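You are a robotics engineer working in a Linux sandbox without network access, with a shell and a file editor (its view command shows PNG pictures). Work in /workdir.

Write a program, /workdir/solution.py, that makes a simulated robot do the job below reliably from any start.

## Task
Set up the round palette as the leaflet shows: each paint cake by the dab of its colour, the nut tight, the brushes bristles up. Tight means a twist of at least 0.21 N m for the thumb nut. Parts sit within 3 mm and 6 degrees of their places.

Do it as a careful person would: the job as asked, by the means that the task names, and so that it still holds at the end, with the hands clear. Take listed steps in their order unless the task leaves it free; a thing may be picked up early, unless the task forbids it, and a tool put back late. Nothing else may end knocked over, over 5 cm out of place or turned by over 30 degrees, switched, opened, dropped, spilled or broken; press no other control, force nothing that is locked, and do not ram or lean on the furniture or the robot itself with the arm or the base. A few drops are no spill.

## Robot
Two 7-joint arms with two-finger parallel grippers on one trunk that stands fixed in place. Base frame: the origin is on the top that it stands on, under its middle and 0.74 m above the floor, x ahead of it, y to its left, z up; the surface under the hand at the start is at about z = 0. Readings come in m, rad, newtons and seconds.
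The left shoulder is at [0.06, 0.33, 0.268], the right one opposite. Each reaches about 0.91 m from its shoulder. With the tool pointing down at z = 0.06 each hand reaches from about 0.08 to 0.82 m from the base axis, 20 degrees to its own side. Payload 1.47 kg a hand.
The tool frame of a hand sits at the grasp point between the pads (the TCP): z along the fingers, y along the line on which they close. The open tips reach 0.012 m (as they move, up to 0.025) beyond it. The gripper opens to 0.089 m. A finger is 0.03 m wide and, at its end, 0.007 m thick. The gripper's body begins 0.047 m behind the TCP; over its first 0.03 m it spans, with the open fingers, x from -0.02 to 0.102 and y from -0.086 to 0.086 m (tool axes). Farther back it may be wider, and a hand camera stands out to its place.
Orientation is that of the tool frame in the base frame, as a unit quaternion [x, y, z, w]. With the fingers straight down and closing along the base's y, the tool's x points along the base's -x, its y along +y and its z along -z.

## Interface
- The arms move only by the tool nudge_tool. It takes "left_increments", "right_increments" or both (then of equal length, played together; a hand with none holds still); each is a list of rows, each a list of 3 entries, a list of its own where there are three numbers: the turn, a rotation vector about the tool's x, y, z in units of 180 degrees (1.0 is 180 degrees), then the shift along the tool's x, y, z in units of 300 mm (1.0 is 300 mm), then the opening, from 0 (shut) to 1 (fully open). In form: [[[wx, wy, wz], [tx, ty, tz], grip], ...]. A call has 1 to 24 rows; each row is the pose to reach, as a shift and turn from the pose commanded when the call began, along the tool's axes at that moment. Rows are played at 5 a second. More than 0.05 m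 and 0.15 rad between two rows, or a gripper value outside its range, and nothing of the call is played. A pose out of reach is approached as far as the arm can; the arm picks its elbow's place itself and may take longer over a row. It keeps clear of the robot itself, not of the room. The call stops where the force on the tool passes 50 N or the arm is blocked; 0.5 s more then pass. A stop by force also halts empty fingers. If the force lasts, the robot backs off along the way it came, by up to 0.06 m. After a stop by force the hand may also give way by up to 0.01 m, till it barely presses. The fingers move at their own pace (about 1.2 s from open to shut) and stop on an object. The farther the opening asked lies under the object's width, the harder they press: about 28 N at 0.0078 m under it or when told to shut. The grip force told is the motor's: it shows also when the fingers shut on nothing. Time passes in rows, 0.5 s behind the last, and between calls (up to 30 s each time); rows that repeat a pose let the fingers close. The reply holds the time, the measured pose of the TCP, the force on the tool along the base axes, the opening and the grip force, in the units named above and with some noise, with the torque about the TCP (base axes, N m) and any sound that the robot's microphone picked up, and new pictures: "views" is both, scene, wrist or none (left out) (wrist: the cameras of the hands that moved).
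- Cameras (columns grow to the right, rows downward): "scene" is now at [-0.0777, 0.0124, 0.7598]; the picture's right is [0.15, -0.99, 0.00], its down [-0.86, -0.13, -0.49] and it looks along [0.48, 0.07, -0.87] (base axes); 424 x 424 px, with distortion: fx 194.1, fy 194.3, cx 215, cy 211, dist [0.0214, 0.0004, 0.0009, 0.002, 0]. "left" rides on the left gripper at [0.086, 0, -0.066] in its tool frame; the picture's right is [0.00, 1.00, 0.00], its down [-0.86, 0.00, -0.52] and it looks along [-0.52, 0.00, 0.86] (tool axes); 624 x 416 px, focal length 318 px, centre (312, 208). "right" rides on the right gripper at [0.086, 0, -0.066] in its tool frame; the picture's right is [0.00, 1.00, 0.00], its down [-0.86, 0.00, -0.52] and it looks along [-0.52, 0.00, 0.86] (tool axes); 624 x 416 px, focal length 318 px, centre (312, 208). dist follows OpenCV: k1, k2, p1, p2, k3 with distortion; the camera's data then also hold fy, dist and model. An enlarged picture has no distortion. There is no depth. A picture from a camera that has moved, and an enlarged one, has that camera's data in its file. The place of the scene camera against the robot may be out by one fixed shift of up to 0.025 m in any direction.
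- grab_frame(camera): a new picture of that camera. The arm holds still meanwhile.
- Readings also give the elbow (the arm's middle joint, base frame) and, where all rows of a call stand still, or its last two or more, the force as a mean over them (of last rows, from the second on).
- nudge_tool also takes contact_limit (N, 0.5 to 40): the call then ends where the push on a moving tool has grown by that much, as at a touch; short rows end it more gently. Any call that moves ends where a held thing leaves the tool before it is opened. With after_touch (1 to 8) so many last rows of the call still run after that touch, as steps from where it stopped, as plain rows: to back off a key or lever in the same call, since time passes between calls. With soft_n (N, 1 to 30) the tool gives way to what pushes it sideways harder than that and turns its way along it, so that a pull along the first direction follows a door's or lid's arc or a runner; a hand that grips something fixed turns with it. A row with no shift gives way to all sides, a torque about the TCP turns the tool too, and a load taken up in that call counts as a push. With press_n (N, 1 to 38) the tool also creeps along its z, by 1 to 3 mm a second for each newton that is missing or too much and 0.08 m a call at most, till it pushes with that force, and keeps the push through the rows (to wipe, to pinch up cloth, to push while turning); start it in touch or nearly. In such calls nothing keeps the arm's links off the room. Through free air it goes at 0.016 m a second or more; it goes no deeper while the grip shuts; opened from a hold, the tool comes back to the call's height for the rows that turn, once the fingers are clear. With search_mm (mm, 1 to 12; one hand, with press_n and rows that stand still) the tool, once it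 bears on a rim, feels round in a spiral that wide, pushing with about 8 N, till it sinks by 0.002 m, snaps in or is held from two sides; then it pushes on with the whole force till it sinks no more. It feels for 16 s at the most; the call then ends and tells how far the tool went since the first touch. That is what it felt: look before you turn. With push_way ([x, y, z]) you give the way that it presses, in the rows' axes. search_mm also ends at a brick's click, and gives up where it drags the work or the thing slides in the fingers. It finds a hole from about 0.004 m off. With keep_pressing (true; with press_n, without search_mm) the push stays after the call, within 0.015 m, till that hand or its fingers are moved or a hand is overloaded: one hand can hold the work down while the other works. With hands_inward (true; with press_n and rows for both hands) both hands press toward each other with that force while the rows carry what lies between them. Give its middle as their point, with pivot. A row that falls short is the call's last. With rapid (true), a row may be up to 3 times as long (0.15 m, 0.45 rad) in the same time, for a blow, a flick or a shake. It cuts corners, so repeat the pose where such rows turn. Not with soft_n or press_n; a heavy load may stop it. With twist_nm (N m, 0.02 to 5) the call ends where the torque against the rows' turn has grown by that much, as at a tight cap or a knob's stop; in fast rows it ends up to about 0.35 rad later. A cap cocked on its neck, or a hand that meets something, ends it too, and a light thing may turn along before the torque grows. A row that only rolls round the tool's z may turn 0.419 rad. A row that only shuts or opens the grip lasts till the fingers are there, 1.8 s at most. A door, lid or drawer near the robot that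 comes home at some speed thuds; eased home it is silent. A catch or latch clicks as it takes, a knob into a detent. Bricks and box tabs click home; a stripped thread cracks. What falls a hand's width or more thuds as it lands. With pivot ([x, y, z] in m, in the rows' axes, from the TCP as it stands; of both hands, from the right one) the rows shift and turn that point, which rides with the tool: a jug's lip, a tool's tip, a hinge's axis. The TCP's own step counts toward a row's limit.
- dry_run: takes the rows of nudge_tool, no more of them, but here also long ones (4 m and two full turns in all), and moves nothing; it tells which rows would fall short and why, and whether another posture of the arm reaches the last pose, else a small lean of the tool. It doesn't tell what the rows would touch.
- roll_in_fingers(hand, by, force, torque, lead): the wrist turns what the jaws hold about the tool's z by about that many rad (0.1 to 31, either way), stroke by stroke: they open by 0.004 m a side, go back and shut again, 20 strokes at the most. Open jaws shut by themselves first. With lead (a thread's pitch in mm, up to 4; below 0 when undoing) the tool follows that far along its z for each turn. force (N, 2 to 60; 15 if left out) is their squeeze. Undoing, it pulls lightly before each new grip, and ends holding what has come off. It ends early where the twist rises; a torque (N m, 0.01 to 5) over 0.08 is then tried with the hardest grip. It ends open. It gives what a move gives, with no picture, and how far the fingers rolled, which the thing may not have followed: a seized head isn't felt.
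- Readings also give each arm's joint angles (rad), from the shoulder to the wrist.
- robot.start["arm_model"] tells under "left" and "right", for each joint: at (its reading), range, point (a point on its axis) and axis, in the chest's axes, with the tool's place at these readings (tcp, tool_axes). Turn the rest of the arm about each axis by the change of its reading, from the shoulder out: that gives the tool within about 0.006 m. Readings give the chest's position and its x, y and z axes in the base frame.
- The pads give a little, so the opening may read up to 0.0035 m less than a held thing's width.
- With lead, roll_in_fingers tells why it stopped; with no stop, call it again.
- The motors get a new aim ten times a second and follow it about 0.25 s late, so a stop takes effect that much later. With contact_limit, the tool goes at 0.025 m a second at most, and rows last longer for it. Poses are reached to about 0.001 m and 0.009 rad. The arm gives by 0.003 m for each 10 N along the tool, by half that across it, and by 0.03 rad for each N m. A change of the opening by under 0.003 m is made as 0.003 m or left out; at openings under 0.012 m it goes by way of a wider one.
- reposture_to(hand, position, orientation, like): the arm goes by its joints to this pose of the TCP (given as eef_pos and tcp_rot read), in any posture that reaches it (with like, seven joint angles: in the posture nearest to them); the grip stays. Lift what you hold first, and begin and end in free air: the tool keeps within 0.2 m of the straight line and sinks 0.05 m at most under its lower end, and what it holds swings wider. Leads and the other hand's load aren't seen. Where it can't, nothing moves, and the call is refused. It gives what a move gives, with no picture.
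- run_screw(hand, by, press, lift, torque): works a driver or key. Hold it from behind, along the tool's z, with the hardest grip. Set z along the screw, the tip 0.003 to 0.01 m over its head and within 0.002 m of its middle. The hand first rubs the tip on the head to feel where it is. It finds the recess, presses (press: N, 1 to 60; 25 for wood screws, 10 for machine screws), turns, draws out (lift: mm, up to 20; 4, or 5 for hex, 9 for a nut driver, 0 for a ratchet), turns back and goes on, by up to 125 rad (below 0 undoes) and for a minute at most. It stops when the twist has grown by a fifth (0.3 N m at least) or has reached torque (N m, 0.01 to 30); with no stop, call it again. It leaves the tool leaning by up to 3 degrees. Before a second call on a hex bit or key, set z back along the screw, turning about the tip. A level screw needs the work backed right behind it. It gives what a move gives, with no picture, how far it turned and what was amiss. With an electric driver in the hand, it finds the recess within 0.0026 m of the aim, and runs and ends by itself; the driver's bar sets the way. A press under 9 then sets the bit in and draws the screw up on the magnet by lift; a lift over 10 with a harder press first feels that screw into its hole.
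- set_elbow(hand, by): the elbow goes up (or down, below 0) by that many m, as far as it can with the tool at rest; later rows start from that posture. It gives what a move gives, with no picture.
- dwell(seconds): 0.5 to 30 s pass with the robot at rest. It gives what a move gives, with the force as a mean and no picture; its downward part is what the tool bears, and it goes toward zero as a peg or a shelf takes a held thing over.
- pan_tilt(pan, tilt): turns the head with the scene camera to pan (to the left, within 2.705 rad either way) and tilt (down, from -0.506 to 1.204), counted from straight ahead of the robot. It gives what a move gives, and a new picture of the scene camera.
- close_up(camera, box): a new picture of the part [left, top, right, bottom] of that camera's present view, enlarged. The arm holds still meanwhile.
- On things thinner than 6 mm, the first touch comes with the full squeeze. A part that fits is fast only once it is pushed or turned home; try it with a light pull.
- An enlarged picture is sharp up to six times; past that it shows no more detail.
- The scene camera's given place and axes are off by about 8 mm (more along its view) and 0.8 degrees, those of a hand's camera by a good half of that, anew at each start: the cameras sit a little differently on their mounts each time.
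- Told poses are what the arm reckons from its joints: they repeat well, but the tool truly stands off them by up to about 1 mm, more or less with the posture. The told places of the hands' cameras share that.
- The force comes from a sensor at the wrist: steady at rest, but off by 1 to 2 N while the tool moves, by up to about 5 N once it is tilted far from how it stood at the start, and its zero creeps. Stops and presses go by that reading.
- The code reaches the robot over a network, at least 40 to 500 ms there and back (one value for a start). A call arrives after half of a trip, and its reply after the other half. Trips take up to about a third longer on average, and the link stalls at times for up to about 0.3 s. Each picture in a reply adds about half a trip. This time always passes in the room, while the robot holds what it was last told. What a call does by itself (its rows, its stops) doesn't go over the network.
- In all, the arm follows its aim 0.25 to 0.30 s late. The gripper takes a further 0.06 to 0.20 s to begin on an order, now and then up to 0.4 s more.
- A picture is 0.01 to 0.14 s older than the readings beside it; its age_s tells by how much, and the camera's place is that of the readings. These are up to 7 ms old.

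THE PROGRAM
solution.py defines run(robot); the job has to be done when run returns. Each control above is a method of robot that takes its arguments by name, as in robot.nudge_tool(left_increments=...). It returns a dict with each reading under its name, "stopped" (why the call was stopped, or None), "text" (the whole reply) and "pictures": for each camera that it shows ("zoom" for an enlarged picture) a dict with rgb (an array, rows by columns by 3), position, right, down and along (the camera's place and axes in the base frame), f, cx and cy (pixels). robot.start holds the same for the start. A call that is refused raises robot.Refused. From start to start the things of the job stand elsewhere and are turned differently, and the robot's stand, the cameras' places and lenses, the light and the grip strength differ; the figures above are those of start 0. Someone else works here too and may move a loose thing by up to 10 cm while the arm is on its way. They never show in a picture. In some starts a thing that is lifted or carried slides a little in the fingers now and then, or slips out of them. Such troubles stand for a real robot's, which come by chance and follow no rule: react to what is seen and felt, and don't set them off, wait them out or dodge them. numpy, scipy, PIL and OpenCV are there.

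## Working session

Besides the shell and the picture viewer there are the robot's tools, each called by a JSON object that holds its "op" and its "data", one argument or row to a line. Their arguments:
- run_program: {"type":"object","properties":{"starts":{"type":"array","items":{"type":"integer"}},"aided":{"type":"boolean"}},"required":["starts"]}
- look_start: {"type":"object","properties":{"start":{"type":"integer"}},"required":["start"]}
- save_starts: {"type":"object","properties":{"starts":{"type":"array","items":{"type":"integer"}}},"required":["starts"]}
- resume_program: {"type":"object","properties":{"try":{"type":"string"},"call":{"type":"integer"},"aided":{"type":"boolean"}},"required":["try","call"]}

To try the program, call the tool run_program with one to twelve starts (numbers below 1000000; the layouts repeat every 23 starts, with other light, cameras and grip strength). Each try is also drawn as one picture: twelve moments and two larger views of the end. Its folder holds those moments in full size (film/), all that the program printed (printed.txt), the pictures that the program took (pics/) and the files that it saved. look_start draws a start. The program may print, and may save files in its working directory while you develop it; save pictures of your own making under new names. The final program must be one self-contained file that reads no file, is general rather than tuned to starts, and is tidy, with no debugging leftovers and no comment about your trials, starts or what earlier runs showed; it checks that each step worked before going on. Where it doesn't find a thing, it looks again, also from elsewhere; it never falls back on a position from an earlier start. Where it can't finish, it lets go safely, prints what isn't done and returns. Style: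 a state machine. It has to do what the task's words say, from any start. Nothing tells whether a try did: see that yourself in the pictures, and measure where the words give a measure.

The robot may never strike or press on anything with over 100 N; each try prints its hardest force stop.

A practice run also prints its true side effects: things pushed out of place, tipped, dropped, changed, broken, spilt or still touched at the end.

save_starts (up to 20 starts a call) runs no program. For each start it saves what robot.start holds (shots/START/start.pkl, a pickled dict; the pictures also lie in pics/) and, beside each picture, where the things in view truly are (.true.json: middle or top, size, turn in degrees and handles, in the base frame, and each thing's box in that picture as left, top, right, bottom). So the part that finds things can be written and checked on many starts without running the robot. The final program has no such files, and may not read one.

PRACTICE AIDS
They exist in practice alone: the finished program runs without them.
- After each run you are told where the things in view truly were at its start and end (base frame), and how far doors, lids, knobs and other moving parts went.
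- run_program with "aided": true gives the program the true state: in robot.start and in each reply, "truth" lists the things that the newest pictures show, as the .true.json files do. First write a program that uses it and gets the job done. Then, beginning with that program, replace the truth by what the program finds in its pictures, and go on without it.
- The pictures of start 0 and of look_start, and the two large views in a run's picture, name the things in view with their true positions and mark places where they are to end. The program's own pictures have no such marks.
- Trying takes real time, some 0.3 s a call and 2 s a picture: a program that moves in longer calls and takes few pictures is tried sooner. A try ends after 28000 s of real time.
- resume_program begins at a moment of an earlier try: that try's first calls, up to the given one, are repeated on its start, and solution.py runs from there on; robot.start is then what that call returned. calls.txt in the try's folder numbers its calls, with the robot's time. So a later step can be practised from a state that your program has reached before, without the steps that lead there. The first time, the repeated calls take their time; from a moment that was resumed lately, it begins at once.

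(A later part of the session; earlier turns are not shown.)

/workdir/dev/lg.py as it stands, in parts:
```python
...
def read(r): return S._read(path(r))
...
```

```bash
cd /workdir && cat src/p5_fit.py src/p6_find.py
```

```text
# ---------------------------------------------------------------------------------------------
# Fitting outlines to pictures
#
# An outline is an array (n, 4, 3): for each sample of an edge its point, its tangent and the
# normals of the two faces that meet there.
# ---------------------------------------------------------------------------------------------

EDGE_CONTRAST = 6.0
ON_A_LEVEL = (0.01, 0.01, 0.00005, 0.0005, 0.0005, 0.2)      # slack of a thing that stands flat
ROUGHLY_FLAT = (0.01, 0.01, 0.01, 0.02, 0.02, 0.2)
ANY_WAY = (0.005, 0.005, 0.005, 0.15, 0.15, 0.15)
CAMERA_SLACK = np.array([0.004, 0.004, 0.004, 0.01, 0.01, 0.01])


def edge_samples(points, tangents, face, other_face):
    return np.stack(np.broadcast_arrays(points, unit(tangents), face, other_face), 1)


def oval_edge(half_axes, count, centre, face=None, wall=False):
    """A round edge: on a face, on a wall, or where the two meet."""
    outward = heading(round_trip(count) + np.pi / count)
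    scale = np.append(np.broadcast_to(half_axes, 2), 0)
    return edge_samples(centre + outward * scale, np.cross(UP, outward) * scale,
                        outward if face is None else face, outward if wall else face)


def square_edge(half_side, count, level, face, wall=False):
    outward = np.repeat(heading(round_trip(4)), count, 0)
    along = np.cross(UP, outward)
    shares = np.tile(np.linspace(-1, 1, count + 2)[1:-1], 4)[:, None]
    return edge_samples((outward + along * shares) * half_side + level * UP, along,
                        face, outward if wall else face)


def flank_edges(radius, levels, eye):
    """The two lines where a cylinder's wall turns away from the eye."""
    spread = np.arccos(min(radius / norm(eye[:2]), 1))
    outward = heading(np.arctan2(eye[1], eye[0]) + np.repeat([-spread, spread], len(levels)))
    points = outward * radius + np.outer(np.tile(levels, 2), UP)
    return edge_samples(points, UP, unit(eye - points), unit(eye - points))


def rounded_edges(kind, eye):
    """Where the rounded rims of a cylinder turn away from the eye."""
    outward = np.tile(heading(round_trip(48)), (2, 1))
    face = np.outer(np.repeat([1, -1], 48), UP)
    cores = outward * (kind.radius - kind.rounding) + face * (kind.height / 2 - kind.rounding)
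    sight = unit(eye - cores)
    on_wall, on_face = (np.sum(sight * normal, 1, keepdims=True) for normal in (outward, face))
    points = cores + kind.rounding * unit(np.abs(on_face) * outward + np.abs(on_wall) * face)
    return edge_samples(points, np.cross(UP, outward), sight, sight)[(on_wall * on_face)[:, 0] < 0]


def placed(pose, outline):
    result = outline @ pose[:3, :3].T
    result[:, 0] += pose[:3, 3]
    return result


def face_outline(kind, side=1):
    """The edges of a part's upper (1) or lower (-1) face."""
    face, level = side * UP, side * kind.height / 2
    if kind.square:
        holes = [oval_edge(PLATE_HOLE_RADIUS, 8, hole + level * UP, face) for hole in PLATE_HOLES]
        return np.concatenate([square_edge(kind.radius, 10, level, face, wall=True),
                               square_edge(PLATE_SQUARE_HALF, 2, level, face), *holes])
    rim = oval_edge(kind.radius, 36, level * UP, face, wall=True)
    return np.concatenate([rim, oval_edge(SLEEVE_BORE, 24, level * UP, face)]) if kind is SLEEVE else rim


def part_outline(kind, eye):
    """All edges of a part that an eye at that place in its frame may see."""
    foot = -kind.height / 2
    if kind is BRUSH:
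        bands = [oval_edge(kind.radius, 16, (foot + level) * UP, wall=True)
                 for level in (BRUSH_HANDLE, BRUSH_FERRULE)]
        return np.concatenate([flank_edges(kind.radius, foot + np.linspace(0.01, BRUSH_FERRULE - 0.002, 30), eye),
                               oval_edge(kind.radius / 2, 8, foot * UP, -UP), *bands])
    faces = [rounded_edges(kind, eye)] if kind.rounding else [face_outline(kind, 1), face_outline(kind, -1)]
    if not kind.square and norm(eye[:2]) > 0.25 * abs(eye[2]):
        faces.append(flank_edges(kind.radius, np.arange(foot + 0.003, -foot - 0.002, 0.003), eye))
    return np.concatenate(faces)


def dish_outline(eye=None):
    dab = oval_edge(DAB_HALF_AXES, 16, np.array([DAB_RING, 0, DAB_LEVEL]), UP)
    return np.concatenate([oval_edge(DISH_RADIUS - 0.0005, 72, (DISH_FLOOR - 0.001) * UP, UP),
                           *[placed(turn, dab) for turn in yawed(round_trip(len(DAB_ORDER)))]])


@dataclass
class Trace:
    """The edges that one view shows near an outline."""
    view: View
    points: np.ndarray      # the outline's samples that the view can show, in the thing's frame
    pixels: np.ndarray      # the nearest edge to each
    normals: np.ndarray
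    sharp: np.ndarray       # whether there is an edge at all
    share: float            # of the samples that face the camera, those that it can show

    def misfit(self, pose):
        return np.sum((self.view.pixels(apply(pose, self.points)) - self.pixels) * self.normals, 1)


def trace(view, outline_for, pose, reach, solids):
    """Looks across each sample of the outline for the strongest edge within reach (m)."""
    outline = outline_for(apply(inverse(pose), view.eye[None])[0])
    points, tangents, *faces = placed(pose, outline).transpose(1, 0, 2)
    facing = np.max([np.sum(face * unit(view.eye - points), 1) for face in faces], 0) > 0.1
    shown = facing & view.shows(points, solids)
    if not shown.any():
        return None
    points, pixels = points[shown], view.pixels(points[shown])
    along = unit(view.pixels(points + 1e-4 * tangents[shown]) - pixels)
    normals = along[:, ::-1] * [1, -1]
    span = max(reach * view.scale(points).mean(), 2)
    offsets = np.arange(-np.ceil(span) - 1.5, np.ceil(span) + 2, 0.5)
    strips = (pixels[:, None, None] + offsets[:, None, None] * normals[:, None, None]
              + np.array([-1, 0, 1])[:, None] * along[:, None, None])
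    profiles = view.sample(strips.reshape(len(points), -1, 2)).reshape(len(points), -1, 3, 3).mean(2)
    slopes, offsets = norm(profiles[:, 4:] - profiles[:, :-4]) / 2, offsets[2:-2]
    before, here, after = slopes[:, :-2], slopes[:, 1:-1], slopes[:, 2:]
    peaks = np.where((here >= before) & (here >= after), here, 0)
    best = (np.sqrt(peaks) * np.exp(-0.5 * (offsets[1:-1] / span) ** 2)).argmax(1)
    rows = np.arange(len(points)), best
    fine = 0.25 * (after - before)[rows] / np.maximum((2 * here - before - after)[rows], 1e-3)
    found = pixels + (offsets[1:-1][best] + np.clip(fine, -0.25, 0.25))[:, None] * normals
    return Trace(view, outline[shown, 0], found, normals, peaks[rows] > EDGE_CONTRAST,
                 shown.sum() / facing.sum())


@dataclass
class Fit:
    pose: np.ndarray
    support: float      # share of the shown samples that lie on an edge
    shown: float        # share of the outline that the best view shows


def fit(views, outline_for, guess, slack, reach, solids=(), axes=np.eye(4), calibrate=False):
    """Moves a pose until its outline lies on the edges in the views.

    slack tells how far the guess may be out, in shift and turn along the given axes. With
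    calibrate, the error of the camera on its mount is fitted too.
    """
    pivot = frame(guess[:3, 3], turn_of(axes))
    arm, slack = views[0].arm, np.array(slack)
    state = np.zeros(6)
    if calibrate:
        state = np.r_[state, np.r_[arm.camera_error[:3, 3], turn_of(arm.camera_error)] / CAMERA_SLACK]

    def pose_at(state):
        if calibrate:
            arm.camera_error = frame(*(state[6:] * CAMERA_SLACK).reshape(2, 3))
        return pivot @ frame(*(state[:6] * slack).reshape(2, 3)) @ inverse(pivot) @ guess

    def residuals(state):
        pose = pose_at(state)
        misfits = np.concatenate([each.misfit(pose)[each.sharp] for each in traces])
        return np.r_[2 * misfits / np.sqrt(1 + (misfits / tolerance) ** 2), state]

    for shrink in (1, 0.5, 0.25, 0):
        traces = [each for view in views if (each := trace(view, outline_for, pose_at(state), reach * shrink, solids))]
        if not traces:
            return Fit(guess, 0.0, 0.0)
        tolerance = 0.8 + 0.5 * reach * shrink * views[0].scale(guess[:3, 3])
        state = least_squares(residuals, state, max_nfev=6).x
    pose = pose_at(state)
    near = [each.sharp & (np.abs(each.misfit(pose)) < 0.9 + 0.0002 * each.view.scale(pose[:3, 3])) for each in traces]
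    return Fit(pose, np.concatenate(near).mean(), max(each.share for each in traces))


def edge_field(colours):
    """Direction of the edges in a map, as cosine and sine of twice their angle."""
    smooth = cv2.GaussianBlur(colours, (0, 0), 0.8)
    across, down = (cv2.Sobel(smooth, -1, *order) / 8 for order in ((1, 0), (0, 1)))
    strength = (across ** 2 + down ** 2).sum(-1) + EDGE_CONTRAST ** 2
    return (across ** 2 - down ** 2).sum(-1) / strength, (2 * across * down).sum(-1) / strength


def matches(view, outline, poses, centre, reach, cell=PLAN_CELL, least=0.45):
    """Where a flat outline, in one of the poses about the origin, shows near centre; best first."""
    level = placed(poses[0], outline)[0, 0, 2]
    margin = norm(outline[:, 0, :2]).max()
    points, colours = view.plan(centre, reach + margin, level, cell)
    field = edge_field(colours)
    half = int(margin / cell) + 2
    scores = []
    for pose in poses:
        samples = placed(pose, outline)
        columns, rows = np.rint(samples[:, 0, :2] / cell).astype(int).T + half
        doubled = 2 * np.arctan2(samples[:, 1, 1], samples[:, 1, 0])
        kernels = np.zeros((2, 2 * half + 1, 2 * half + 1), np.float32)
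        np.add.at(kernels, (slice(None), rows, columns), -np.array([np.cos(doubled), np.sin(doubled)]) / len(outline))
        scores.append(sum(cv2.filter2D(part, -1, kernel) for part, kernel in zip(field, kernels)))
    best, turn = np.max(scores, 0), np.argmax(scores, 0)
    peaks = np.argwhere((best > least) & (best == ndimage.maximum_filter(best, half)))
    peaks = sorted((tuple(peak) for peak in peaks), key=lambda peak: -best[peak])
    return [moved(poses[turn[peak]], points[peak] * [1, 1, 0]) for peak in peaks
            if norm(points[peak][:2] - centre[:2]) < reach and view.shows(points[peak][None])[0]]

# ---------------------------------------------------------------------------------------------
# Finding the kit
# ---------------------------------------------------------------------------------------------


def colour_gap(colours, name):
    """How unlike the named colour these are; light and shade count less than tint."""
    logs = np.log(np.maximum(colours, 0) + 20) - np.log(np.add(COLOURS[name], 20))
    shade = logs.mean(-1, keepdims=True)
    return np.hypot(norm(logs - shade), 0.35 * shade[..., 0])


def find_dish(view, solids=()):
    """The dish's pose, with its x axis toward the first dab, if the view shows it."""
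    turns = np.radians(np.arange(360))
    slots = np.arange(360)[:, None] + np.arange(len(DAB_ORDER)) * 360 // len(DAB_ORDER)
    for pose in matches(view, dish_outline()[:72], np.eye(4)[None], view.middle, view.eye[2], 0.003, 0.35)[:4]:
        ring = pose[:3, 3] + heading(turns) * DAB_RING + DAB_LEVEL * UP
        colours, shown = view.colours(ring), view.shows(ring)
        likeness = np.array([shown * (colour_gap(colours, "white") - colour_gap(colours, name))
                             for name in DAB_ORDER]).T
        scores = ndimage.uniform_filter1d(likeness[slots % 360, np.arange(len(DAB_ORDER))].mean(1), 9, mode="wrap")
        if scores.max() > 0.1:
            found = fit([view], dish_outline, pose @ yawed(turns[scores.argmax()]), ROUGHLY_FLAT, 0.006, solids)
            if found.support > 0.6 and found.shown > 0.35:
                return levelled(found.pose, 0)
    return None


@dataclass
class Sighting:
    pose: np.ndarray
    colour: str
    merit: float


def outline_of(kind):
    return lambda eye: part_outline(kind, eye)


def resting(kind, level=0.0):
    """The poses, about the origin, in which a part stands upright on that level."""
    turns = np.radians(np.arange(0, 90, 9)) if kind.square else np.zeros(1)
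    return moved(yawed(turns), (level + kind.height / 2) * UP)


def lying(level, bearing):
    """The pose, about the origin, of a part that lies with its axis on that level."""
    return moved(yawed(bearing) @ frame(turn=(0, np.pi / 2, 0)), level * UP)


def colour_of(view, kind, pose, solids=()):
    """The name of the colour that a part of this kind shows at pose, and how far off it is."""
    if kind is BRUSH:
        spots = np.outer(np.linspace(0.015, BRUSH_HANDLE - 0.005, 12) - kind.height / 2, UP)
        names = ["lacquer"]
    else:
        side = np.sign((view.eye - pose[:3, 3]) @ pose[:3, 2])
        spots = heading(round_trip(12)) * kind.radius * (0.25 if kind is SLEEVE else 0.5) + side * kind.height / 2 * UP
        names = {CAKE: CAKE_ORDER, PLATE: ["wood"], NUT: ["brass"], SLEEVE: ["bore"]}[kind]
    spots = apply(pose, spots)
    spots = spots[view.shows(spots, solids)]
    if len(spots) < 4:
        return None, np.inf
    colour = np.median(view.colours(spots), 0)
    name = min([*names, "white", "mat"], key=lambda name: colour_gap(colour, name))
    return (name, colour_gap(colour, name)) if name in names else (None, np.inf)


def inspect(view, kind, guess, slack=ON_A_LEVEL, reach=0.003, solids=()):
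    """The part of this kind that the view shows at about that pose, if there is one."""
    found = fit([view], outline_of(kind), guess, slack, reach, solids)
    colour, gap = colour_of(view, kind, found.pose, solids)
    merit = found.support * found.shown ** 0.3 - 0.6 * gap
    return Sighting(found.pose, colour, merit) if merit > 0.6 and found.shown > 0.55 else None


def streaks(points, mask, least):
    """The patches of a map that are that long at least: (middle, bearing, length, width)."""
    contours = cv2.findContours(mask.astype(np.uint8), cv2.RETR_EXTERNAL, cv2.CHAIN_APPROX_NONE)[0]
    cell = points[0, 1, 0] - points[0, 0, 0]
    for contour in contours:
        middle, sides, angle = cv2.minAreaRect(contour)
        if max(sides) * cell >= least:
            yield (points[0, 0] * [1, 1, 0] + np.append(middle, 0) * cell,
                   np.radians(angle + 90 * (sides[1] > sides[0])), max(sides) * cell, min(sides) * cell)


def brush_guesses(view, centre, reach):
    """Poses in which a brush may lie, from the streaks of red; on a rest it has wood beside it."""
    points, colours = view.plan(centre, reach + BRUSH.height, BRUSH_ON_REST)
    red = tint_of(cv2.blur(colours, (3, 3)))[..., 0] > 0.72
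    for middle, bearing, length, width in streaks(points, red, 0.06):
        for way in (bearing, bearing + np.pi) if width < 0.02 and length < 0.125 else ():
            collar = middle + heading(way) * length / 2 + BRUSH_ON_REST * UP
            beside = np.array([collar - heading(way) * back + heading(way + np.pi / 2) * side
                               for back in (0.015, 0.025, 0.035) for side in (-0.012, 0.012)])
            on_rest = np.median(tint_of(view.colours(beside)) @ [1, -1]) > 0.2
            level = BRUSH_ON_REST if on_rest else BRUSH.radius
            collar = view.on_level(view.pixels(collar), level) * [1, 1, 0]
            pose = moved(lying(level, way), collar + heading(way) * (BRUSH.height / 2 - BRUSH_HANDLE))
            if norm(pose[:2, 3] - centre[:2]) < reach:
                yield pose


def overlap(kind, pose, other):
    """Whether two poses are too near each other to be those of two parts."""
    return solid_of(kind, other).distance(pose[:3, 3]) < (0.016 if kind is BRUSH else kind.radius / 2)


def distinct(kind, found):
    """The surest sighting of each part, the surest first."""
    kept = []
    for sighting in sorted(filter(None, found), key=lambda sighting: -sighting.merit):
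        if not any(overlap(kind, sighting.pose, other.pose) for other in kept):
            kept.append(sighting)
    return kept


def sightings(view, kind, centre, reach, solids=()):
    """The parts of this kind that stand within reach of centre, the surest first."""
    if kind is BRUSH:
        guesses = brush_guesses(view, centre, reach)
    else:
        guesses = matches(view, face_outline(kind), resting(kind), centre, reach)
        guesses = [guess for guess in guesses if colour_of(view, kind, guess, solids)[1] < 0.5]
    return distinct(kind, [inspect(view, kind, guess, solids=solids) for guess in guesses])


def chart_mat(views, centre):
    """A map of the table: (its points, where it was seen, where the mat lies bare)."""
    seen = bare = False
    for view in views:
        points, colours = view.plan(centre, 0.85, 0, 0.005)
        shown = view.shows(points)
        seen = seen | shown
        bare = bare | shown & (norm(tint_of(colours) - tint_of(MAT_COLOUR)) < 0.08) & (colours[..., 1] > 60)
    patches = ndimage.label(ndimage.binary_opening(bare))[0]
    return points, seen, patches == 1 + np.bincount(patches.ravel())[1:].argmax()


def backdrop(points, bare, dish):
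    """Solids for the leaflet behind the dish, the wall and the corners of the table before it."""
    xs, ys = points[0, :, 0], points[:, 0, 1]
    limit = dish[0, 3] + 0.34
    depths = np.where(bare & (xs < limit), xs, dish[0, 3] + DISH_RADIUS).max(1)
    runs = ndimage.label((depths < limit - 0.03) & (np.abs(ys - dish[1, 3]) < 0.4))[0]
    if not runs.any():
        raise Setback("the leaflet is not to be seen")
    along = runs == 1 + np.bincount(runs)[1:].argmax()
    middle = ys[along].mean()
    slope, front = stats.siegelslopes(depths[along], ys[along] - middle)
    foot = moved(yawed(-np.arctan(slope)), (front, middle, 0))
    length = LEAFLET_HEIGHT / np.cos(LEAFLET_LEAN)
    half_width = max(LEAFLET_WIDTH, np.ptp(ys[along])) / 2 + 0.005
    return [Solid(foot @ frame(turn=(0, LEAFLET_LEAN, 0)) @ frame((0.08, 0, length / 2)), (0.08, half_width), length / 2),
            Solid(frame((front + LEAFLET_DEPTH + 0.5, middle, 0)), (0.5, 2), 1.5),
            *[Solid(frame((front + 0.25, middle + side, 0)), (0.2, 0.52), LEAFLET_HEIGHT) for side in (-1, 1)]]


def clutter(points, seen, bare, known):
    """Solids for whatever else lies on the mat."""
    hull = cv2.convexHull(np.argwhere(bare)[:, ::-1].astype(np.int32))
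    table = cv2.fillConvexPoly(np.zeros(bare.shape, np.uint8), hull, 1)
    unexplained = ndimage.binary_erosion(table, iterations=4) & seen & ~bare
    unexplained[unexplained] = nearest(known, points[unexplained] + 0.004 * UP) > 0.008
    unexplained = ndimage.binary_opening(unexplained, np.ones((5, 5)))
    return [Solid(moved(yawed(bearing), middle), (length / 2, width / 2), CLUTTER_HEIGHT)
            for middle, bearing, length, width in streaks(points, unexplained, 0.08)]


def rest_under(brush):
    """The piece of a rest that carries a brush in that pose, if it lies on one."""
    if abs(brush[2, 3] - BRUSH_ON_REST) > 0.004 or abs(brush[2, 2]) > 0.08:
        return None
    middle = brush[:3, 3] + brush[:3, 2] * (np.mean(REST_SPAN) - BRUSH.height / 2)
    pose = moved(yawed(bearing_of(brush)), middle * [1, 1, 0])
    return Solid(pose, (np.ptp(REST_SPAN) / 2, REST_HALF_WIDTH), REST_TOP)
```

```bash
cd /workdir && cat src/p7_eyes.py src/p8_grip.py
```

```text
# ---------------------------------------------------------------------------------------------
# Looking
# ---------------------------------------------------------------------------------------------

IN_HAND = (0.004, 0.0007, 0.004, 0.01, 0.12, 0.02)      # slack between the pads, in tool axes
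SLIDES = [frame((x, 0, z), (0, turn, 0)) for turn in (0, 0.2, -0.2)
          for x in (0, 0.006, -0.006) for z in (0, 0.006, -0.004)]
SEAT_SHIFT, SEAT_TURN = 0.002, np.radians(5)


class Eyes:
    """Takes the hand cameras to where they see what is asked for, and keeps the room up to date."""

    def __init__(self, link, room):
        self.link, self.room = link, room

    def snap(self, arm):
        picture = self.link.call("grab_frame", camera=arm.side)["pictures"][arm.side]
        body = [arm.column, arm.shape(arm.joints[None])[1][0], self.room.other(arm).balls(), MAST]
        return View(arm, picture, np.vstack(body))

    def look_at(self, arm, target, distance, pitch=LOOKING_DOWN, earlier=(), without=None):
        """A view of target from about that distance and pitch, unlike the earlier views."""
        self.room.make_way_for(arm)
        yaws, pitches, scales = (grid.ravel() for grid in np.meshgrid(
            round_trip(10), np.array([-0.15, 0.15, LOOKING_DOWN, 0.9]), np.array([1, 1.35])))
        poses = yawed(yaws) @ FINGERS_DOWN @ frame(turn=np.outer(pitches, [0, 1, 0]))
        sights = apply(poses @ CAMERA_MOUNT, np.array([[0, -0.15 * distance, distance]]))[:, 0]
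        eyes = (poses @ CAMERA_MOUNT)[:, :3, 3]
        poses = moved(poses, target - eyes - (sights - eyes) * scales[:, None])
        eyes = (poses @ CAMERA_MOUNT)[:, :3, 3]
        costs = 1.5 * np.abs(pitches - pitch) + 2 * (scales - 1)
        for view in earlier:
            costs += 2 * np.maximum(1 - norm(turn_of(inverse(view.tool) @ poses)) / 1.6, 0)
        blockers = np.vstack([arm.column, self.room.other(arm).balls(), MAST]) + [0, 0, 0, 0.015]
        sightlines = target + np.linspace(0.15, 1, 30)[:, None, None] * (eyes - target)
        solids = [solid for solid in self.room.uprights(without) if solid not in UNSURVEYED]
        costs += 3 * shadowed(target, eyes, blockers) + 3 * (nearest(solids, sightlines).min(0) < 0.008)
        self.room.travel_to_any(arm, poses, costs)
        return self.snap(arm)

    def screens(self, view, without=None):
        """What may hide something from the view, besides the robot."""
        arm = view.arm
        load = [solid_of(arm.load.kind, view.tool @ arm.hold)] if arm.load else []
        return self.room.uprights(without) + load

    def calibrate(self, views):
        """Fits the dish's pose and the camera's error on its mount to views of one camera."""
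        pose = next(filter(lambda pose: pose is not None, map(find_dish, views)), None)
        if pose is None:
            raise Setback(f"the {views[0].arm.side} camera does not see the dish")
        for reach in (0.012, 0.003):
            found = fit(views, dish_outline, pose, ON_A_LEVEL, reach, calibrate=True)
            pose = found.pose
        if found.support < 0.7:
            raise Setback("the views of the dish do not agree")
        self.room.place_dish(levelled(pose, 0))

    def follow_dish(self, view):
        """Corrects the dish's pose by a view. Returns whether that shows it where it stood."""
        solids = self.screens(view)
        found = fit([view], dish_outline, self.room.dish, ON_A_LEVEL, 0.004, solids)
        dabs = apply(found.pose, SPOKES * DAB_RING + DAB_LEVEL * UP)
        gaps = np.array([colour_gap(colour, name) for colour, name in zip(view.colours(dabs), DAB_ORDER)])
        gaps = gaps[view.shows(dabs, solids)]
        if len(gaps) < 2 or np.median(gaps) > 0.3 or found.support < 0.7:
            return False
        self.room.place_dish(levelled(found.pose, 0))
        return True

    def view_dish(self, arm, pitch=LOOKING_DOWN, earlier=()):
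        """A view of the dish, by which its pose is corrected; it is sought if it has moved."""
        views = list(earlier)
        for distance in (0.27, 0.42, 0.42):
            view = self.look_at(arm, self.room.dish[:3, 3] + 0.04 * UP, distance, pitch, views)
            if self.follow_dish(view):
                return view
            pose = find_dish(view)
            if pose is not None:
                self.room.place_dish(pose)
                if self.follow_dish(view):
                    return view
            views.append(view)
        raise Setback("the dish is not to be seen")

    def measure_hold(self, view):
        """Finds how the load sits in the fingers."""
        arm, view, best = view.arm, view.between_fingers(), None
        for slide in SLIDES:
            found = fit([view], outline_of(arm.load.kind), view.tool @ slide @ arm.hold,
                        IN_HAND, 0.003, axes=view.tool)
            if best is None or found.support > best.support + 0.03:
                best = found
            if best.support > 0.85:
                break
        if best.support < 0.6:
            raise Setback(f"the {arm.load} is not to be made out in the fingers")
        arm.hold = inverse(view.tool) @ best.pose

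    def recall(self, views, part):
        """What is left of a part's last sighting after these views."""
        if not part.merit:
            return None
        rim = balls_of(part.kind, part.pose)[:, :3]
        clear = [view for view in views if view.shows(rim, self.screens(view, part)).mean() > 0.9]
        if not clear:
            return Sighting(part.pose, part.colour, min(part.merit, 0.8))
        again = distinct(part.kind, [inspect(view, part.kind, part.pose) for view in clear])
        return next((sighting for sighting in again if sighting.colour == part.colour), None)

    def notice(self, views, reach, centre=None):
        """Updates the loose parts by what the views show near centre, or near their middles."""
        room = self.room
        for kind in KINDS:
            loose = [part for part in room.loose() if part.kind is kind]
            rests = [part.rest for part in room.parts if part.rest and kind is not BRUSH]
            found = [sighting for view in views if loose
                     for sighting in sightings(view, kind, view.middle if centre is None else centre, reach)
                     if room.is_on_mat(sighting.pose[:3, 3]) and nearest(rests, sighting.pose[:3, 3]) > 0]
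            found = distinct(kind, found)
            for colour in dict.fromkeys(part.colour for part in loose):
                alike = [part for part in loose if part.colour == colour]
                pool = ([sighting for sighting in found if sighting.colour == colour]
                        + [self.recall(views, part) for part in alike])
                allot(alike, distinct(kind, pool)[:len(alike)])

    def seat_of(self, views, part, slot):
        """The part's pose in the dish's frame if the views show it in that slot, else None."""
        kind, seat = slot.kind, self.room.dish @ slot.pose
        solids = self.room.solids(part)
        found = fit(views, outline_of(kind), seat, ON_A_LEVEL, 0.003, solids)
        error = inverse(seat) @ found.pose
        seated = (found.support > 0.6 and found.shown > 0.3 and norm(error[:3, 3]) < SEAT_SHIFT
                  and any(colour_of(view, kind, found.pose, solids)[0] == slot.colour for view in views))
        return slot.pose @ error if seated else None


def allot(parts, found):
    """Gives each sighting to the one of these like parts that was nearest; the others are lost."""
    gaps = [[1.0 if part.pose is None else norm(part.pose[:3, 3] - sighting.pose[:3, 3])
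             for sighting in found] for part in parts]
    for part in parts:
        part.merit = 0.0
    for row, column in zip(*linear_sum_assignment(np.reshape(gaps, (len(parts), len(found))))):
        part, sighting = parts[row], found[column]
        part.pose, part.merit = sighting.pose, sighting.merit
        if part.kind is BRUSH:
            part.rest = rest_under(part.pose) or part.rest


# ---------------------------------------------------------------------------------------------
# Choosing a grip
# ---------------------------------------------------------------------------------------------

FINGER_PLAY, RELEASE_PLAY, SQUEEZE = 0.014, 0.009, 0.008


def hold_for(kind, grip):
    """The pose of a part in the frame of the tool that grips it so."""
    tool = FINGERS_DOWN @ frame(turn=(0, grip.pitch, 0))
    across = np.copysign(grip.depth - FINGER_HALF_WIDTH * np.cos(grip.pitch), grip.pitch)
    level = grip.level - kind.height / 2 + FINGER_HALF_WIDTH * np.sin(abs(grip.pitch))
    return inverse(moved(tool, np.array([across, 0, level]) - fingertip(2 * kind.radius) * tool[:3, 2]))


def spins(kind):
    """Turns about its axis that leave a part as it is."""
    return yawed(round_trip(4 if kind.square else 18))


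def lift_for(kind, pose):
    """How far a part at pose has to rise before it may be carried."""
    balls = balls_of(kind, pose)
    return max(CRUISE - (balls[:, 2] - balls[:, 3]).min(), 0.04)


def pick_ways(room, arm, part, hold):
    """The ways to take a part from where it lies, so that it sits in the fingers at hold."""
    kind, turns = part.kind, spins(part.kind)
    if kind.reversible:
        turns = np.concatenate([turns, turns @ OVERTURNED])
    standing = abs(part.pose[2, 2]) > 0.75
    pose = part.pose if standing or kind.square else matched(kind, part.pose, lying(0, bearing_of(part.pose)))
    tools = pose @ turns @ inverse(hold)
    tools = tools[(np.abs(tools[:, 2, 1]) < (0.45 if standing else 0.1)) & (tools[:, 2, 2] < -0.6)]
    return room.descents(arm, tools, lift_for(kind, pose), 2 * kind.radius + FINGER_PLAY, part)


def place_ways(room, arm, part, hold, slot):
    """The ways to bring a part that sits in the fingers at hold to its slot."""
    tools = room.dish @ slot.pose @ spins(part.kind) @ inverse(hold)
    return room.descents(arm, tools, slot.rise, 2 * part.kind.radius + RELEASE_PLAY, part)


def choose_grip(room, part, slot, habit):
    """The best (arm, grip, ways to pick) that also gets the part into its slot."""
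    best, best_cost = None, np.inf
    for grip in sorted(part.kind.grips, key=lambda grip: grip.cost):
        hold = hold_for(part.kind, grip)
        for arm in room.arms:
            cost = grip.cost + 0.3 * (arm is not habit)
            picks = pick_ways(room, arm, part, hold) if cost < best_cost else []
            if not picks or cost + picks[0].cost >= best_cost:
                continue
            places = place_ways(room, arm, part, hold, slot)
            if places and cost + picks[0].cost + places[0].cost < best_cost:
                best, best_cost = (arm, grip, picks), cost + picks[0].cost + places[0].cost
    if best is None:
        raise NoWay(f"no hand can take the {part} to its place")
    return best
```

```bash
cd /workdir && cat src/p9_job.py dev/hook.py dev/build.sh dev/ins.py dev/plan.py; cat dev/opt.txt
```

```text
# ---------------------------------------------------------------------------------------------
# The job
# ---------------------------------------------------------------------------------------------

SURVEY_SPOTS = ((0.32, 0.0), (0.55, 0.1), (0.12, 0.1), (0.3, 0.38), (0.55, 0.5), (0.2, 0.68))
SLIM_OPENING = 0.012
NEARBY = 0.14               # how far from its last place a part is looked for first
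GUARD_N, INSERT_N = 5, 8
PATIENCE = 16               # setbacks in a row, after which the job is given up


class State(Enum):
    SURVEY = auto()
    CHOOSE = auto()
    SEARCH = auto()
    APPROACH = auto()
    GRASP = auto()
    CARRY = auto()
    ALIGN = auto()
    INSERT = auto()
    TIGHTEN = auto()
    RELEASE = auto()
    VERIFY = auto()
    SET_DOWN = auto()
    RECOVER = auto()
    REVIEW = auto()
    FINISH = auto()
    DONE = auto()


class Job:
    """The state machine. Each state is the method of its name, which returns the next state."""

    def __init__(self, robot):
        link = Link(robot)
        self.room = Room([Arm(link, side) for side in ("left", "right")])
        self.eyes = Eyes(link, self.room)
        self.slots = leaflet_slots()
        self.room.parts = [Part(slot.kind, slot.colour) for slot in self.slots]
        self.arm = self.room.arms[0]    # the arm at work
        self.slot = self.part = self.grip = None
        self.surveyed = False
        self.setbacks = 0               # since the last part went in
        self.misses = 0                 # of those, since the part was gripped

    def run(self):
        state = State.SURVEY
        while state is not State.DONE:
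            state = self.step(state)

    def step(self, state):
        try:
            return getattr(self, state.name.lower())()
        except Setback as setback:
            print(f"{state.name.lower()}: {setback}")
            self.setbacks += 1
            self.misses += 1
            return State.RECOVER if self.setbacks < PATIENCE else State.FINISH

    # -- helpers ------------------------------------------------------------------------------

    def tool_for(self, pose):
        """The tool pose, nearest to the present one, that has the part at pose."""
        arm = self.arm
        return matched(self.part.kind, pose, arm.aim @ arm.hold) @ inverse(arm.hold)

    def over_seat(self, height):
        return moved(self.tool_for(self.room.dish @ self.slot.pose), height * UP)

    def gap_to_seat(self):
        return (self.arm.pose @ self.arm.hold)[2, 3] - self.slot.pose[2, 3]

    def move(self, goal, **options):
        """A straight move that nothing should stop."""
        stopped = self.arm.glide(goal, **options)
        if stopped:
            raise Setback(f"the {self.arm.side} hand was stopped: {stopped}")

    def check_load(self):
        if not self.arm.is_gripping():
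            raise Setback(f"the {self.part} has left the fingers")

    def let_go(self):
        """Opens the fingers just enough; the part stays where it is."""
        arm, part = self.arm, self.arm.load
        part.pose = arm.pose @ arm.hold
        arm.set_opening(2 * part.kind.radius + RELEASE_PLAY)
        arm.load = None

    def sweep(self, arm):
        """Views of that arm's side of the table, one by one."""
        self.arm = arm
        for x, y in SURVEY_SPOTS:
            try:
                yield self.eyes.look_at(arm, np.array([x, y * arm.outward, 0]), 0.48)
            except NoWay:
                continue

    # -- states -------------------------------------------------------------------------------

    def survey(self):
        """Charts the table, calibrates both cameras on the dish and finds the parts."""
        room, eyes = self.room, self.eyes
        arms = sorted(room.arms, key=lambda arm: arm.outward * arm.pose[1, 3])
        views = {}
        for arm in arms:
            arm.set_opening(SLIM_OPENING)
        for arm in arms:
            views[arm] = list(self.sweep(arm))
            eyes.calibrate(views[arm])
        far = sum(views.values(), [])
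        points, _, bare = chart_mat(far, room.dish[:3, 3] * [1, 0, 0])
        room.fixtures = backdrop(points, bare, room.dish)
        room.mat = cv2.convexHull(points[bare][:, :2].astype(np.float32))
        for self.arm in reversed(arms):
            near = []
            for distance, pitch in ((0.24, LOOKING_DOWN), (0.22, 0.15), (0.26, 0.9), (0.22, -0.15)):
                near.append(eyes.look_at(self.arm, room.dish[:3, 3] + DISH_FLOOR * UP, distance, pitch, near))
            eyes.calibrate(near + views[self.arm])
        eyes.notice(far, 0.4)
        room.clutter = []
        room.clutter = clutter(*chart_mat(far, room.dish[:3, 3] * [1, 0, 0]), room.solids())
        self.surveyed = True
        return State.CHOOSE

    def choose(self):
        """Takes up the leaflet's next step."""
        self.slot = next((slot for slot in self.slots if slot.part is None), None)
        if self.slot is None:
            return State.REVIEW
        fitting = [part for part in self.room.loose()
                   if part.kind is self.slot.kind and part.colour == self.slot.colour]
        self.part = min(fitting, key=lambda part: (part.merit > 0, part.attempts))
        return State.APPROACH if self.part.merit else State.SEARCH

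    def search(self):
        """Looks for the part round its last place, then all over the table."""
        room, eyes, part = self.room, self.eyes, self.part
        if part.pose is not None:
            spot, views = part.pose[:3, 3] * [1, 1, 0], []
            self.arm = min(room.arms, key=lambda arm: norm(arm.shoulder - spot))
            for distance, pitch in ((0.3, LOOKING_DOWN), (0.3, 0.15)):
                views.append(eyes.look_at(self.arm, spot, distance, pitch, views))
                eyes.notice(views[-1:], 2 * NEARBY, spot)
                if part.merit:
                    return State.APPROACH
        for arm in (self.arm, room.other(self.arm)):
            for view in self.sweep(arm):
                eyes.notice([view], 0.4)
                if part.merit:
                    return State.APPROACH
        raise Setback(f"the {part} is not to be found")

    def approach(self):
        """Brings an open hand over the part and looks whether it is still there."""
        room, part = self.room, self.part
        part.attempts += 1
        self.arm, self.grip, picks = choose_grip(room, part, self.slot, self.arm)
        room.make_way_for(self.arm)
        self.arm.set_opening(2 * part.kind.radius + FINGER_PLAY)
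        room.travel_by_any(self.arm, picks)
        expected = part.pose[:3, 3]
        self.eyes.notice([self.eyes.snap(self.arm)], NEARBY, expected)
        if not part.merit or norm(part.pose[:3, 3] - expected) > 0.015:
            raise Setback(f"the {part} is not where it was")
        return State.GRASP

    def grasp(self):
        """Goes down to the part, grips it and lifts it."""
        arm, part = self.arm, self.part
        arm.hold = hold_for(part.kind, self.grip)
        goal = self.tool_for(part.pose)
        self.room.shun(arm, goal)
        if self.room.finger_room(goal[None], arm.opening, part)[0] < 0.001:
            raise Setback(f"there is no room for the fingers at the {part}")
        lift = lift_for(part.kind, part.pose)
        self.move(moved(goal, min(lift, 0.06) * UP))
        self.move(goal, contact_limit=GUARD_N)
        arm.set_opening(2 * part.kind.radius - SQUEEZE)
        if not arm.is_gripping() or arm.opening > 2 * part.kind.radius + 0.003:
            raise Setback(f"the fingers have not got the {part}")
        arm.load, self.misses = part, 0
        self.move(moved(goal, lift * UP), stride=0.02)
        self.check_load()
        return State.CARRY

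    def carry(self):
        """Takes the part over its slot. A hand with a brush cannot see the dish from there."""
        arm, part = self.arm, self.part
        if part.kind is BRUSH or self.misses:
            self.eyes.measure_hold(self.eyes.view_dish(arm))
        self.room.travel_by_any(arm, place_ways(self.room, arm, part, arm.hold, self.slot))
        self.check_load()
        return State.ALIGN

    def align(self):
        """Measures the part in the fingers against the dish, from high up and from just above."""
        arm, eyes, kind = self.arm, self.eyes, self.part.kind
        view = eyes.snap(arm)
        eyes.measure_hold(view)
        if kind is not BRUSH and not eyes.follow_dish(view):
            raise Setback("the dish is not where it was")
        if not self.room.descents(arm, self.over_seat(0)[None], self.slot.rise,
                                  2 * kind.radius + RELEASE_PLAY, self.part):
            raise Setback(f"as the {self.part} sits in the fingers, they have no room")
        self.move(self.over_seat(self.slot.mouth + 0.01), stride=0.02)
        view = eyes.snap(arm)
        eyes.measure_hold(view)
        if kind is not BRUSH:
            eyes.follow_dish(view)
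        return State.INSERT

    def insert(self):
        """Lowers the part until it touches; if that is too early, feels for the hole."""
        arm, kind = self.arm, self.part.kind
        self.move(self.over_seat(self.slot.mouth + 0.005), stride=0.01)
        arm.glide(self.over_seat(-0.002), stride=0.01, contact_limit=INSERT_N)
        for _ in range(2):
            if self.gap_to_seat() > kind.drop and arm.is_gripping():
                arm.feel_down(INSERT_N + 2, 4)
        self.check_load()
        if self.gap_to_seat() > kind.drop:
            self.room.shun(arm, self.over_seat(0))
            raise Setback(f"the {self.part} stopped {self.gap_to_seat() * 1000:.1f} mm over its seat")
        return State.TIGHTEN if kind is NUT else State.RELEASE

    def tighten(self):
        """Screws the nut down until it takes the twist."""
        arm = self.arm
        while self.gap_to_seat() > -0.003:
            stopped = arm.roll(20, force=15, torque=TIGHTENING_NM, lead=THREAD_PITCH_MM)["stopped"]
            if stopped:
                break
        else:
            raise Setback("the nut does not get tight")
        if "torque" not in stopped or self.gap_to_seat() > SEAT_SHIFT:
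            raise Setback(f"the nut stopped {self.gap_to_seat() * 1000:.1f} mm over its seat: {stopped}")
        return State.RELEASE

    def release(self):
        self.let_go()
        self.part.pose = self.room.dish @ self.slot.pose
        self.move(self.over_seat(self.slot.rise), stride=0.02)
        return State.VERIFY

    def verify(self):
        """Looks whether the part sits in its slot, from a second side if need be."""
        eyes, part, slot = self.eyes, self.part, self.slot
        views = [] if part.kind is BRUSH else [eyes.snap(self.arm)]
        seat = eyes.seat_of(views, part, slot) if views and eyes.follow_dish(views[0]) else None
        while seat is None and len(views) < 3:
            views.append(eyes.view_dish(self.arm, 0.15, views))
            seat = eyes.seat_of(views[-1:], part, slot)
        if seat is None:
            part.merit = 0.0
            raise Setback(f"the {part} does not sit in its place")
        part.seat, slot.part = seat, part
        self.room.place_dish(self.room.dish)
        self.room.shunned, self.setbacks = [], 0
        return State.CHOOSE

    def set_down(self):
        raise Setback("cannot set down")

    def recover(self):
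        """Takes stock after a setback and gets the hand into free air."""
        arm = self.arm
        if arm.load and not arm.is_gripping():
            arm.load.merit = 0.0
            self.let_go()
        elif self.part and not arm.load:
            arm.set_opening(max(arm.opening, 2 * self.part.kind.radius) + RELEASE_PLAY)
        arm.rise(max(CRUISE - arm.lowest(), 0.02), stride=0.02)
        if not self.surveyed:
            return State.SURVEY
        if arm.load:
            return State.CARRY if self.misses < 4 else State.SET_DOWN
        return State.CHOOSE

    def review(self):
        return State.FINISH

    def finish(self):
        """Takes the hands clear and tells what is not done."""
        try:
            self.room.park(self.arm)
        except Setback as setback:
            print(setback)
        missing = [str(slot) for slot in self.slots if slot.part is None]
        print("not in place: " + ", ".join(missing) if missing else "the palette is set up")
        return State.DONE


def run(robot):
    Job(robot).run()


# ---- development hooks (not part of the final program)
import pickle as _pk, time as _tm, os as _os
_OPT = dict(resume=None, stop_after=None)
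try: _OPT.update(eval(open('/workdir/dev/opt.txt').read()))
except FileNotFoundError: pass
class _Rec:
    def __init__(s, robot):
        s.r = robot; s.start = robot.start; s.Refused = robot.Refused; s.n = 0; s.f = open('log.pkl', 'wb'); s.t = robot.start.get('time_s', 0)
        s.put('start', s.slim(robot.start))
    def slim(s, r):
        r = dict(r)
        if r.get('pictures'): r['pictures'] = {k: {**v, 'rgb': None} for k, v in r['pictures'].items()}
        return r
    def put(s, *a): _pk.dump(a, s.f); s.f.flush()
    def __getattr__(s, name):
        def call(**kw):
            s.n += 1
            try: r = getattr(s.r, name)(**kw)
            except s.r.Refused as e:
                s.put('refused', s.n, name, kw, str(e)); raise
            s.t = r.get('time_s', s.t)
            s.put('call', s.n, name, kw, s.slim(r)); return r
        return call
def _freeze(job):
    link = job.eyes.link; robot = link.robot; pics = link.readings.pop('pictures', None); link.robot = None
    class P(_pk.Pickler):
        def persistent_id(s, o):
            if isinstance(o, Kind): return ('kind', KINDS.index(o))
            if isinstance(o, Solid) and o in UNSURVEYED: return ('uns', UNSURVEYED.index(o))
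            if isinstance(o, type) and globals().get(o.__name__) is o and o.__module__ == __name__: return ('cls', o.__name__)
    import io; b = io.BytesIO(); P(b).dump(job); link.robot = robot
    return b.getvalue()
def _thaw(data, robot):
    import io
    class U(_pk.Unpickler):
        def persistent_load(s, p): return KINDS[p[1]] if p[0] == 'kind' else UNSURVEYED[p[1]] if p[0] == 'uns' else globals()[p[1]]
    job = U(io.BytesIO(data)).load(); job.eyes.link.robot = robot
    return job
def _read(path):
    out = []
    with open(path + '/log.pkl', 'rb') as f:
        try:
            while True: out.append(_pk.load(f))
        except EOFError: return out
def run(robot):
    rec = _Rec(robot); state = State.SURVEY
    if _OPT['resume']:
        path, n = _OPT['resume']
        e = [e for e in _read(path) if e[0] == 'state' and e[1] == n][0]
        job = _thaw(e[3], rec); state = State[e[2]]; rec.n = n
    else: job = Job(rec)
    t0 = _tm.time()
    while state is not State.DONE:
        rec.put('state', rec.n, state.name, _freeze(job), str(job.slot), rec.t, _tm.time() - t0)
        if _OPT['stop_after'] is not None and sum(s.part is not None for s in job.slots) >= _OPT['stop_after'] and job.surveyed: break
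        if job.setbacks >= _OPT.get('setbacks', 5): print('DEV STOP'); break
        state = job.step(state)
    print('calls', rec.n, 'sim', round(rec.t), 'real', round(_tm.time() - t0), 'cpu', round(_tm.process_time()))
#!/bin/bash
# concatenates the parts (and optional extra files) into solution.py
cd /workdir; cat src/p*.py "$@" > solution.py
# per insertion: estimates against the truth
import sys; sys.path[:0]=['/workdir/dev']
from lg import *
mm=lambda v:np.round(np.array(v)*1000,1).tolist()
for r in sys.argv[1:]:
    L=read(r); states=[e for e in L if e[0]=='state']; calls={e[1]:e for e in L if e[0]=='call'}
    def tr(n,name,near):
        for k in range(n,0,-1):
            if k in calls and calls[k][2]=='grab_frame':
                c=[t for t in calls[k][4].get('truth',[]) if name in t['name']]
                if c: return min(c,key=lambda t:np.linalg.norm(np.array(t['centre'])-near))
                return None
    print(r)
    for i,e in enumerate(states[:-1]):
        if e[2]!='INSERT': continue
        job=S._thaw(e[3],None); arm=job.arm; d=job.room.dish; part=job.part; nxt=S._thaw(states[i+1][3],None)
        name={'brush':'class brush'}.get(str(part),str(part))
        td=tr(e[1],'dish',0); est=arm.pose@arm.hold; tp=tr(e[1],name,est[:3,3])
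        nom=S.hold_for(part.kind,job.grip); dh=arm.hold@S.inverse(nom)
        end=(nxt.arm.pose@arm.hold); seat=d@job.slot.pose
        v=[s for s in states[i+1:] if s[2] in('CHOOSE','RECOVER')][0]; tf=tr(v[1],name,seat[:3,3])
        print(f'{e[1]:4} {str(part)[:7]:7} {arm.side[0]}{part.kind.grips.index(job.grip)} dish err',mm(d[:2,3]-td['centre'][:2]) if td else None,'part err',mm(est[:3,3]-tp['centre']) if tp else None,
          'hold',mm(arm.hold[:3,3]-nom[:3,3]),np.degrees(S.turn_of(dh)).round(1).tolist(),'| end',mm(end[:3,3]-seat[:3,3]),'stop' if calls[states[i+1][1]][4]['stopped'] else '',states[i+1][2][:5],'| true',(mm(tf['centre']-seat[:3,3]),tf['tilt']) if tf else None,v[2][:3])
import sys,time; sys.path[:0]=['/workdir/dev']
from ld import *
import pickle,os
for n in map(int,sys.argv[1:]):
    t0=time.time()
    job=S.Job(fake.Fake(n)); room=job.room
    vs,arms=survey(n)
    for v in vs: v.arm=[a for a in room.arms if a.side==v.arm.side][0]
    for a in room.arms: job.eyes.calibrate([v for v in vs if v.arm is a])
    pts,seen,bare=S.chart_mat(vs,room.dish[:3,3]*[1,0,0])
    room.fixtures=S.backdrop(pts,bare,room.dish); room.mat=cv2.convexHull(pts[bare][:,:2].astype(np.float32))
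    job.eyes.notice(vs,0.4); room.clutter=S.clutter(pts,seen,bare,room.solids())
    T=truth(vs); errs=[]
    for p in room.parts:
        if not p.merit: print('  MISSING',p); continue
        c=[t for t in T if {'brush':'class brush'}.get(str(p),str(p))==t['name']]
        errs.append(min([np.linalg.norm(np.array(t['centre'])-p.pose[:3,3]) for t in c]+[0.099])*1000)
    print(n,'errs',np.round(errs,0).astype(int),'t',round(time.time()-t0))
    for a in room.arms: a.link.readings[a.side+'_width']=0.012
    for a in sorted(room.arms,key=lambda arm:-arm.outward*arm.pose[1,3]): room.park(a)
    out=[]; t0=time.time(); arm=room.arms[0]
    for slot in job.slots:
        job.choose(); part=job.part; kind=part.kind
        try:
            arm,grip,picks=S.choose_grip(room,part,slot,arm)
            room.make_way_for(arm); arm.link.readings[arm.side+'_width']=2*kind.radius+S.FINGER_PLAY
            w=room.travel_by_any(arm,picks)
            arm.load,arm.hold=part,S.hold_for(kind,grip); arm.link.readings[arm.side+'_width']=2*kind.radius
            w2=room.travel_by_any(arm,S.place_ways(room,arm,part,arm.hold,slot))
            out.append(f'{part.colour[:3]}:{arm.side[0]}{kind.grips.index(grip)}({w.cost:.0f},{w2.cost:.0f})')
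        except S.Setback as e: out.append(f'!!{part}:{e}')
        arm.load=None; part.seat=slot.pose; slot.part=part; room.place_dish(room.dish)
    print('  ',' '.join(out),'cpu',round(time.time()-t0),'sim',round(job.eyes.link.robot.t),job.eyes.link.robot.n,flush=True)
{}
```

```bash
cd /workdir && cp -r src /tmp/src_bak_014 && bash dev/build.sh dev/hook.py && python -c "import ast;ast.parse(open('solution.py').read())" && cat dev/lg.py dev/ld.py dev/fake.py dev/sub.py
```

```text
# log tools: python3 dev/lg.py RUN [from [to]]
import sys; sys.path[:0]=['/workdir/dev']
from ld import *
import re
exec(open('/workdir/dev/hook.py').read().split('def run(robot)')[0],S.__dict__)
def path(r): return r if r.startswith('/') else '/workdir/runs/'+r
import functools
@functools.cache
def read(r): return S._read(path(r))
import functools
@functools.cache
def picfiles(r):
    ns=[e[1] for e in read(r) if e[0]=='call' and e[2]=='grab_frame']
    fs=sorted(glob.glob(path(r)+'/pics/*.png'),key=lambda f:int(f.split('/')[-1].split('_')[0]))
    return dict(zip(ns,fs[len(fs)-len(ns):]))
def withpics(r,n,rep):
    rep=dict(rep)
    if rep.get('pictures'):
        rep['pictures']={k:{**v,'rgb':cv2.imread(picfiles(r)[n])[...,::-1]} for k,v in rep['pictures'].items()}
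    return rep
class Replay:
    class Refused(Exception): pass
    def __init__(s,r,L,n):
        s.r=r; s.q=[e for e in L if e[0] in('call','refused') and e[1]>n]; s.start=L[0][1]
    def __getattr__(s,name):
        def call(**kw):
            e=s.q.pop(0); assert e[2]==name,(e[1],e[2],name)
            s.n=e[1]
            if e[0]=='refused': raise s.Refused(e[4])
            return withpics(s.r,e[1],e[4])
        return call
def job_at(r,n,L=None,name=None):
    L=L or read(r); e=[e for e in L if e[0]=='state' and e[1]<=n and name in(None,e[2])][-1]
    return S._thaw(e[3],Replay(r,L,e[1])),S.State[e[2]]
def view_at(r,n,L=None):
    """the job as it stood at the picture of call n, and that view"""
    L=L or read(r); e=[e for e in L if e[0]=='state' and e[1]<n][-1]
    job=S._thaw(e[3],None); link=job.eyes.link
    for c in L:
        if c[0]=='call' and e[1]<c[1]<n: link.readings.update(c[4])
    link.robot=Replay(r,L,n-1); side=link.robot.q[0][3]['camera']
    v=job.eyes.snap([a for a in job.room.arms if a.side==side][0]); v.truth=link.readings.get('truth'); return job,v
def show(r,a=0,b=10**9):
    for e in read(r):
        if e[0]=='start' or not a<=e[1]<=b: continue
        if e[0]=='state': print(f'-- {e[2]} {e[4]} t={e[5]:.0f}')
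        elif e[0]=='refused': print(e[1],e[2],'REFUSED',e[4][:150])
        else:
            kw,rep=e[3],e[4]; h=kw.get('hand') or kw.get('camera') or ('left' if 'left_increments' in kw else 'right')
            if e[2]=='grab_frame': print(e[1],'pic',h); continue
            rows=kw.get(h+'_increments'); o={k:(np.round(v,3).tolist()) for k,v in kw.items() if k not in('hand','position','orientation','like',h+'_increments')}
            print(e[1],e[2][:5],h[0],f'{len(rows)}r g{rows[-1][2]*88.8:.1f}' if rows else '',o or '',np.round(np.array(rep[h+'_eef_pos'])*1000,1).tolist(),'F',rep[h+'_wrist_force'],'w',rep[h+'_width'],rep[h+'_gripper_force'],re.sub(r'\(.*?hand\)','',rep['stopped'] or '')[:70])
if __name__=='__main__': show(sys.argv[1],*map(int,sys.argv[2:]))
import sys,pickle,glob,types,numpy as np,cv2,importlib.util
sys.path[:0]=['/workdir/dev']
from mont import mont
import fake
np.set_printoptions(precision=4,suppress=True,linewidth=220)
def lib():
    m=types.ModuleType('S'); sys.modules['S']=m
    src=''.join(open(f).read() for f in sorted(glob.glob('/workdir/src/p*.py')))
    open('/tmp/S.py','w').write(src); exec(compile(src,'/tmp/S.py','exec'),m.__dict__); return m
S=lib()
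def mkview(e,arm):
    arm.pose=e['tool']; t=e['told']
    v=S.View(arm,dict(position=t[:3,3],right=t[:3,0],down=t[:3,1],along=t[:3,2],f=e['focal'],cx=e['centre'][0]+.5,cy=e['centre'][1]+.5,rgb=e['rgb']),e['blockers'][34:])
    v.rgb=e['rgb']; v.name=e['name']; v.truth=e.get('truth'); v.e=e; return v
class A:
    def __init__(s,side): s.side=side; s.camera_error=np.eye(4); s.load=None; s.opening=0.012; s.mat_tint=None
def load(path):
    L=pickle.load(open(path+'/log.pkl','rb')); arms={h:A(h) for h in('left','right')}
    return [mkview(e,arms[e['side']]) for e in L if 'rgb' in e],arms
def survey(n): return load(glob.glob(f'/workdir/runs/01[12]_start{n}')[0])
def truth(vs):
    T={}
    for v in vs:
        for t in v.truth or []: T[(t['name'],tuple(t['centre']))]=t
    return list(T.values())
def calibrated(n):
    vs,arms=survey(n); R=[S.find_dish(v) for v in vs]
    for side,arm in arms.items():
        V=[v for v,r in zip(vs,R) if r is not None and v.arm is arm]; g=[r for v,r in zip(vs,R) if r is not None and v.arm is arm][0]
        f=S.fit(V,S.dish_outline,g,S.ON_A_LEVEL,0.012,calibrate=True); f=S.fit(V,S.dish_outline,f.pose,S.ON_A_LEVEL,0.003,calibrate=True)
    return vs,arms,f.pose
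def draw(v,outline_for,pose,half=None,scale=3,solids=()):
    t=S.trace(v,outline_for,pose,0,solids); c=v.pixels(pose[:3,3]); 
    if t is None: return np.zeros((10,10,3),np.uint8)
    px=v.pixels(S.apply(pose,t.points)); half=half or int(abs(px-c).max()+8)
    M=np.array([[scale,0,-(c[0]-half)*scale],[0,scale,-(c[1]-half)*scale]],float)
    im=np.clip(cv2.warpAffine(v.image,M,(int(2*half*scale),)*2,flags=cv2.INTER_CUBIC),0,255).astype(np.uint8)
    m=abs(t.misfit(pose))
    for p,s,e in zip(px,t.sharp,m):
        q=(M@[*p,1]).round().astype(int); cv2.circle(im,tuple(map(int,q)),1,(0,255,0) if s and e<1 else (255,0,0) if s else (0,0,255),-1)
    return im
# kinematic stand-in for the robot, for planning tests
import numpy as np,pickle,json,glob
from scipy.spatial.transform import Rotation as Ro
class Refused(Exception): pass
class Fake:
    Refused=Refused
    def __init__(s,n):
        s.start=pickle.load(open(f'/workdir/shots/{n}/start.pkl','rb')); s.t=0; s.n=0
    def reposture_to(s,hand,position,orientation,like):
        q0=np.array(s.start[hand+'_joint angles']); s.t+=1.1+abs(np.array(like)-q0).max()/0.95; s.n+=1
        r={hand+'_eef_pos':position,hand+'_tcp_rot':orientation,hand+'_joint angles':like,'stopped':None}
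        s.start={**s.start,**r}
        return r
def truth(s):
    T={}
    for f in glob.glob(f'/workdir/shots/{s}/pics/*.true.json'):
        for t in json.load(open(f))['things']: T[(t['name'],tuple(t['centre']))]=t
    return list(T.values())
def sub(path,old,new):
    path='/workdir/'+path
    s=open(path).read(); assert s.count(old)==1,(path,s.count(old),old)
    open(path,'w').write(s.replace(old,new))
```

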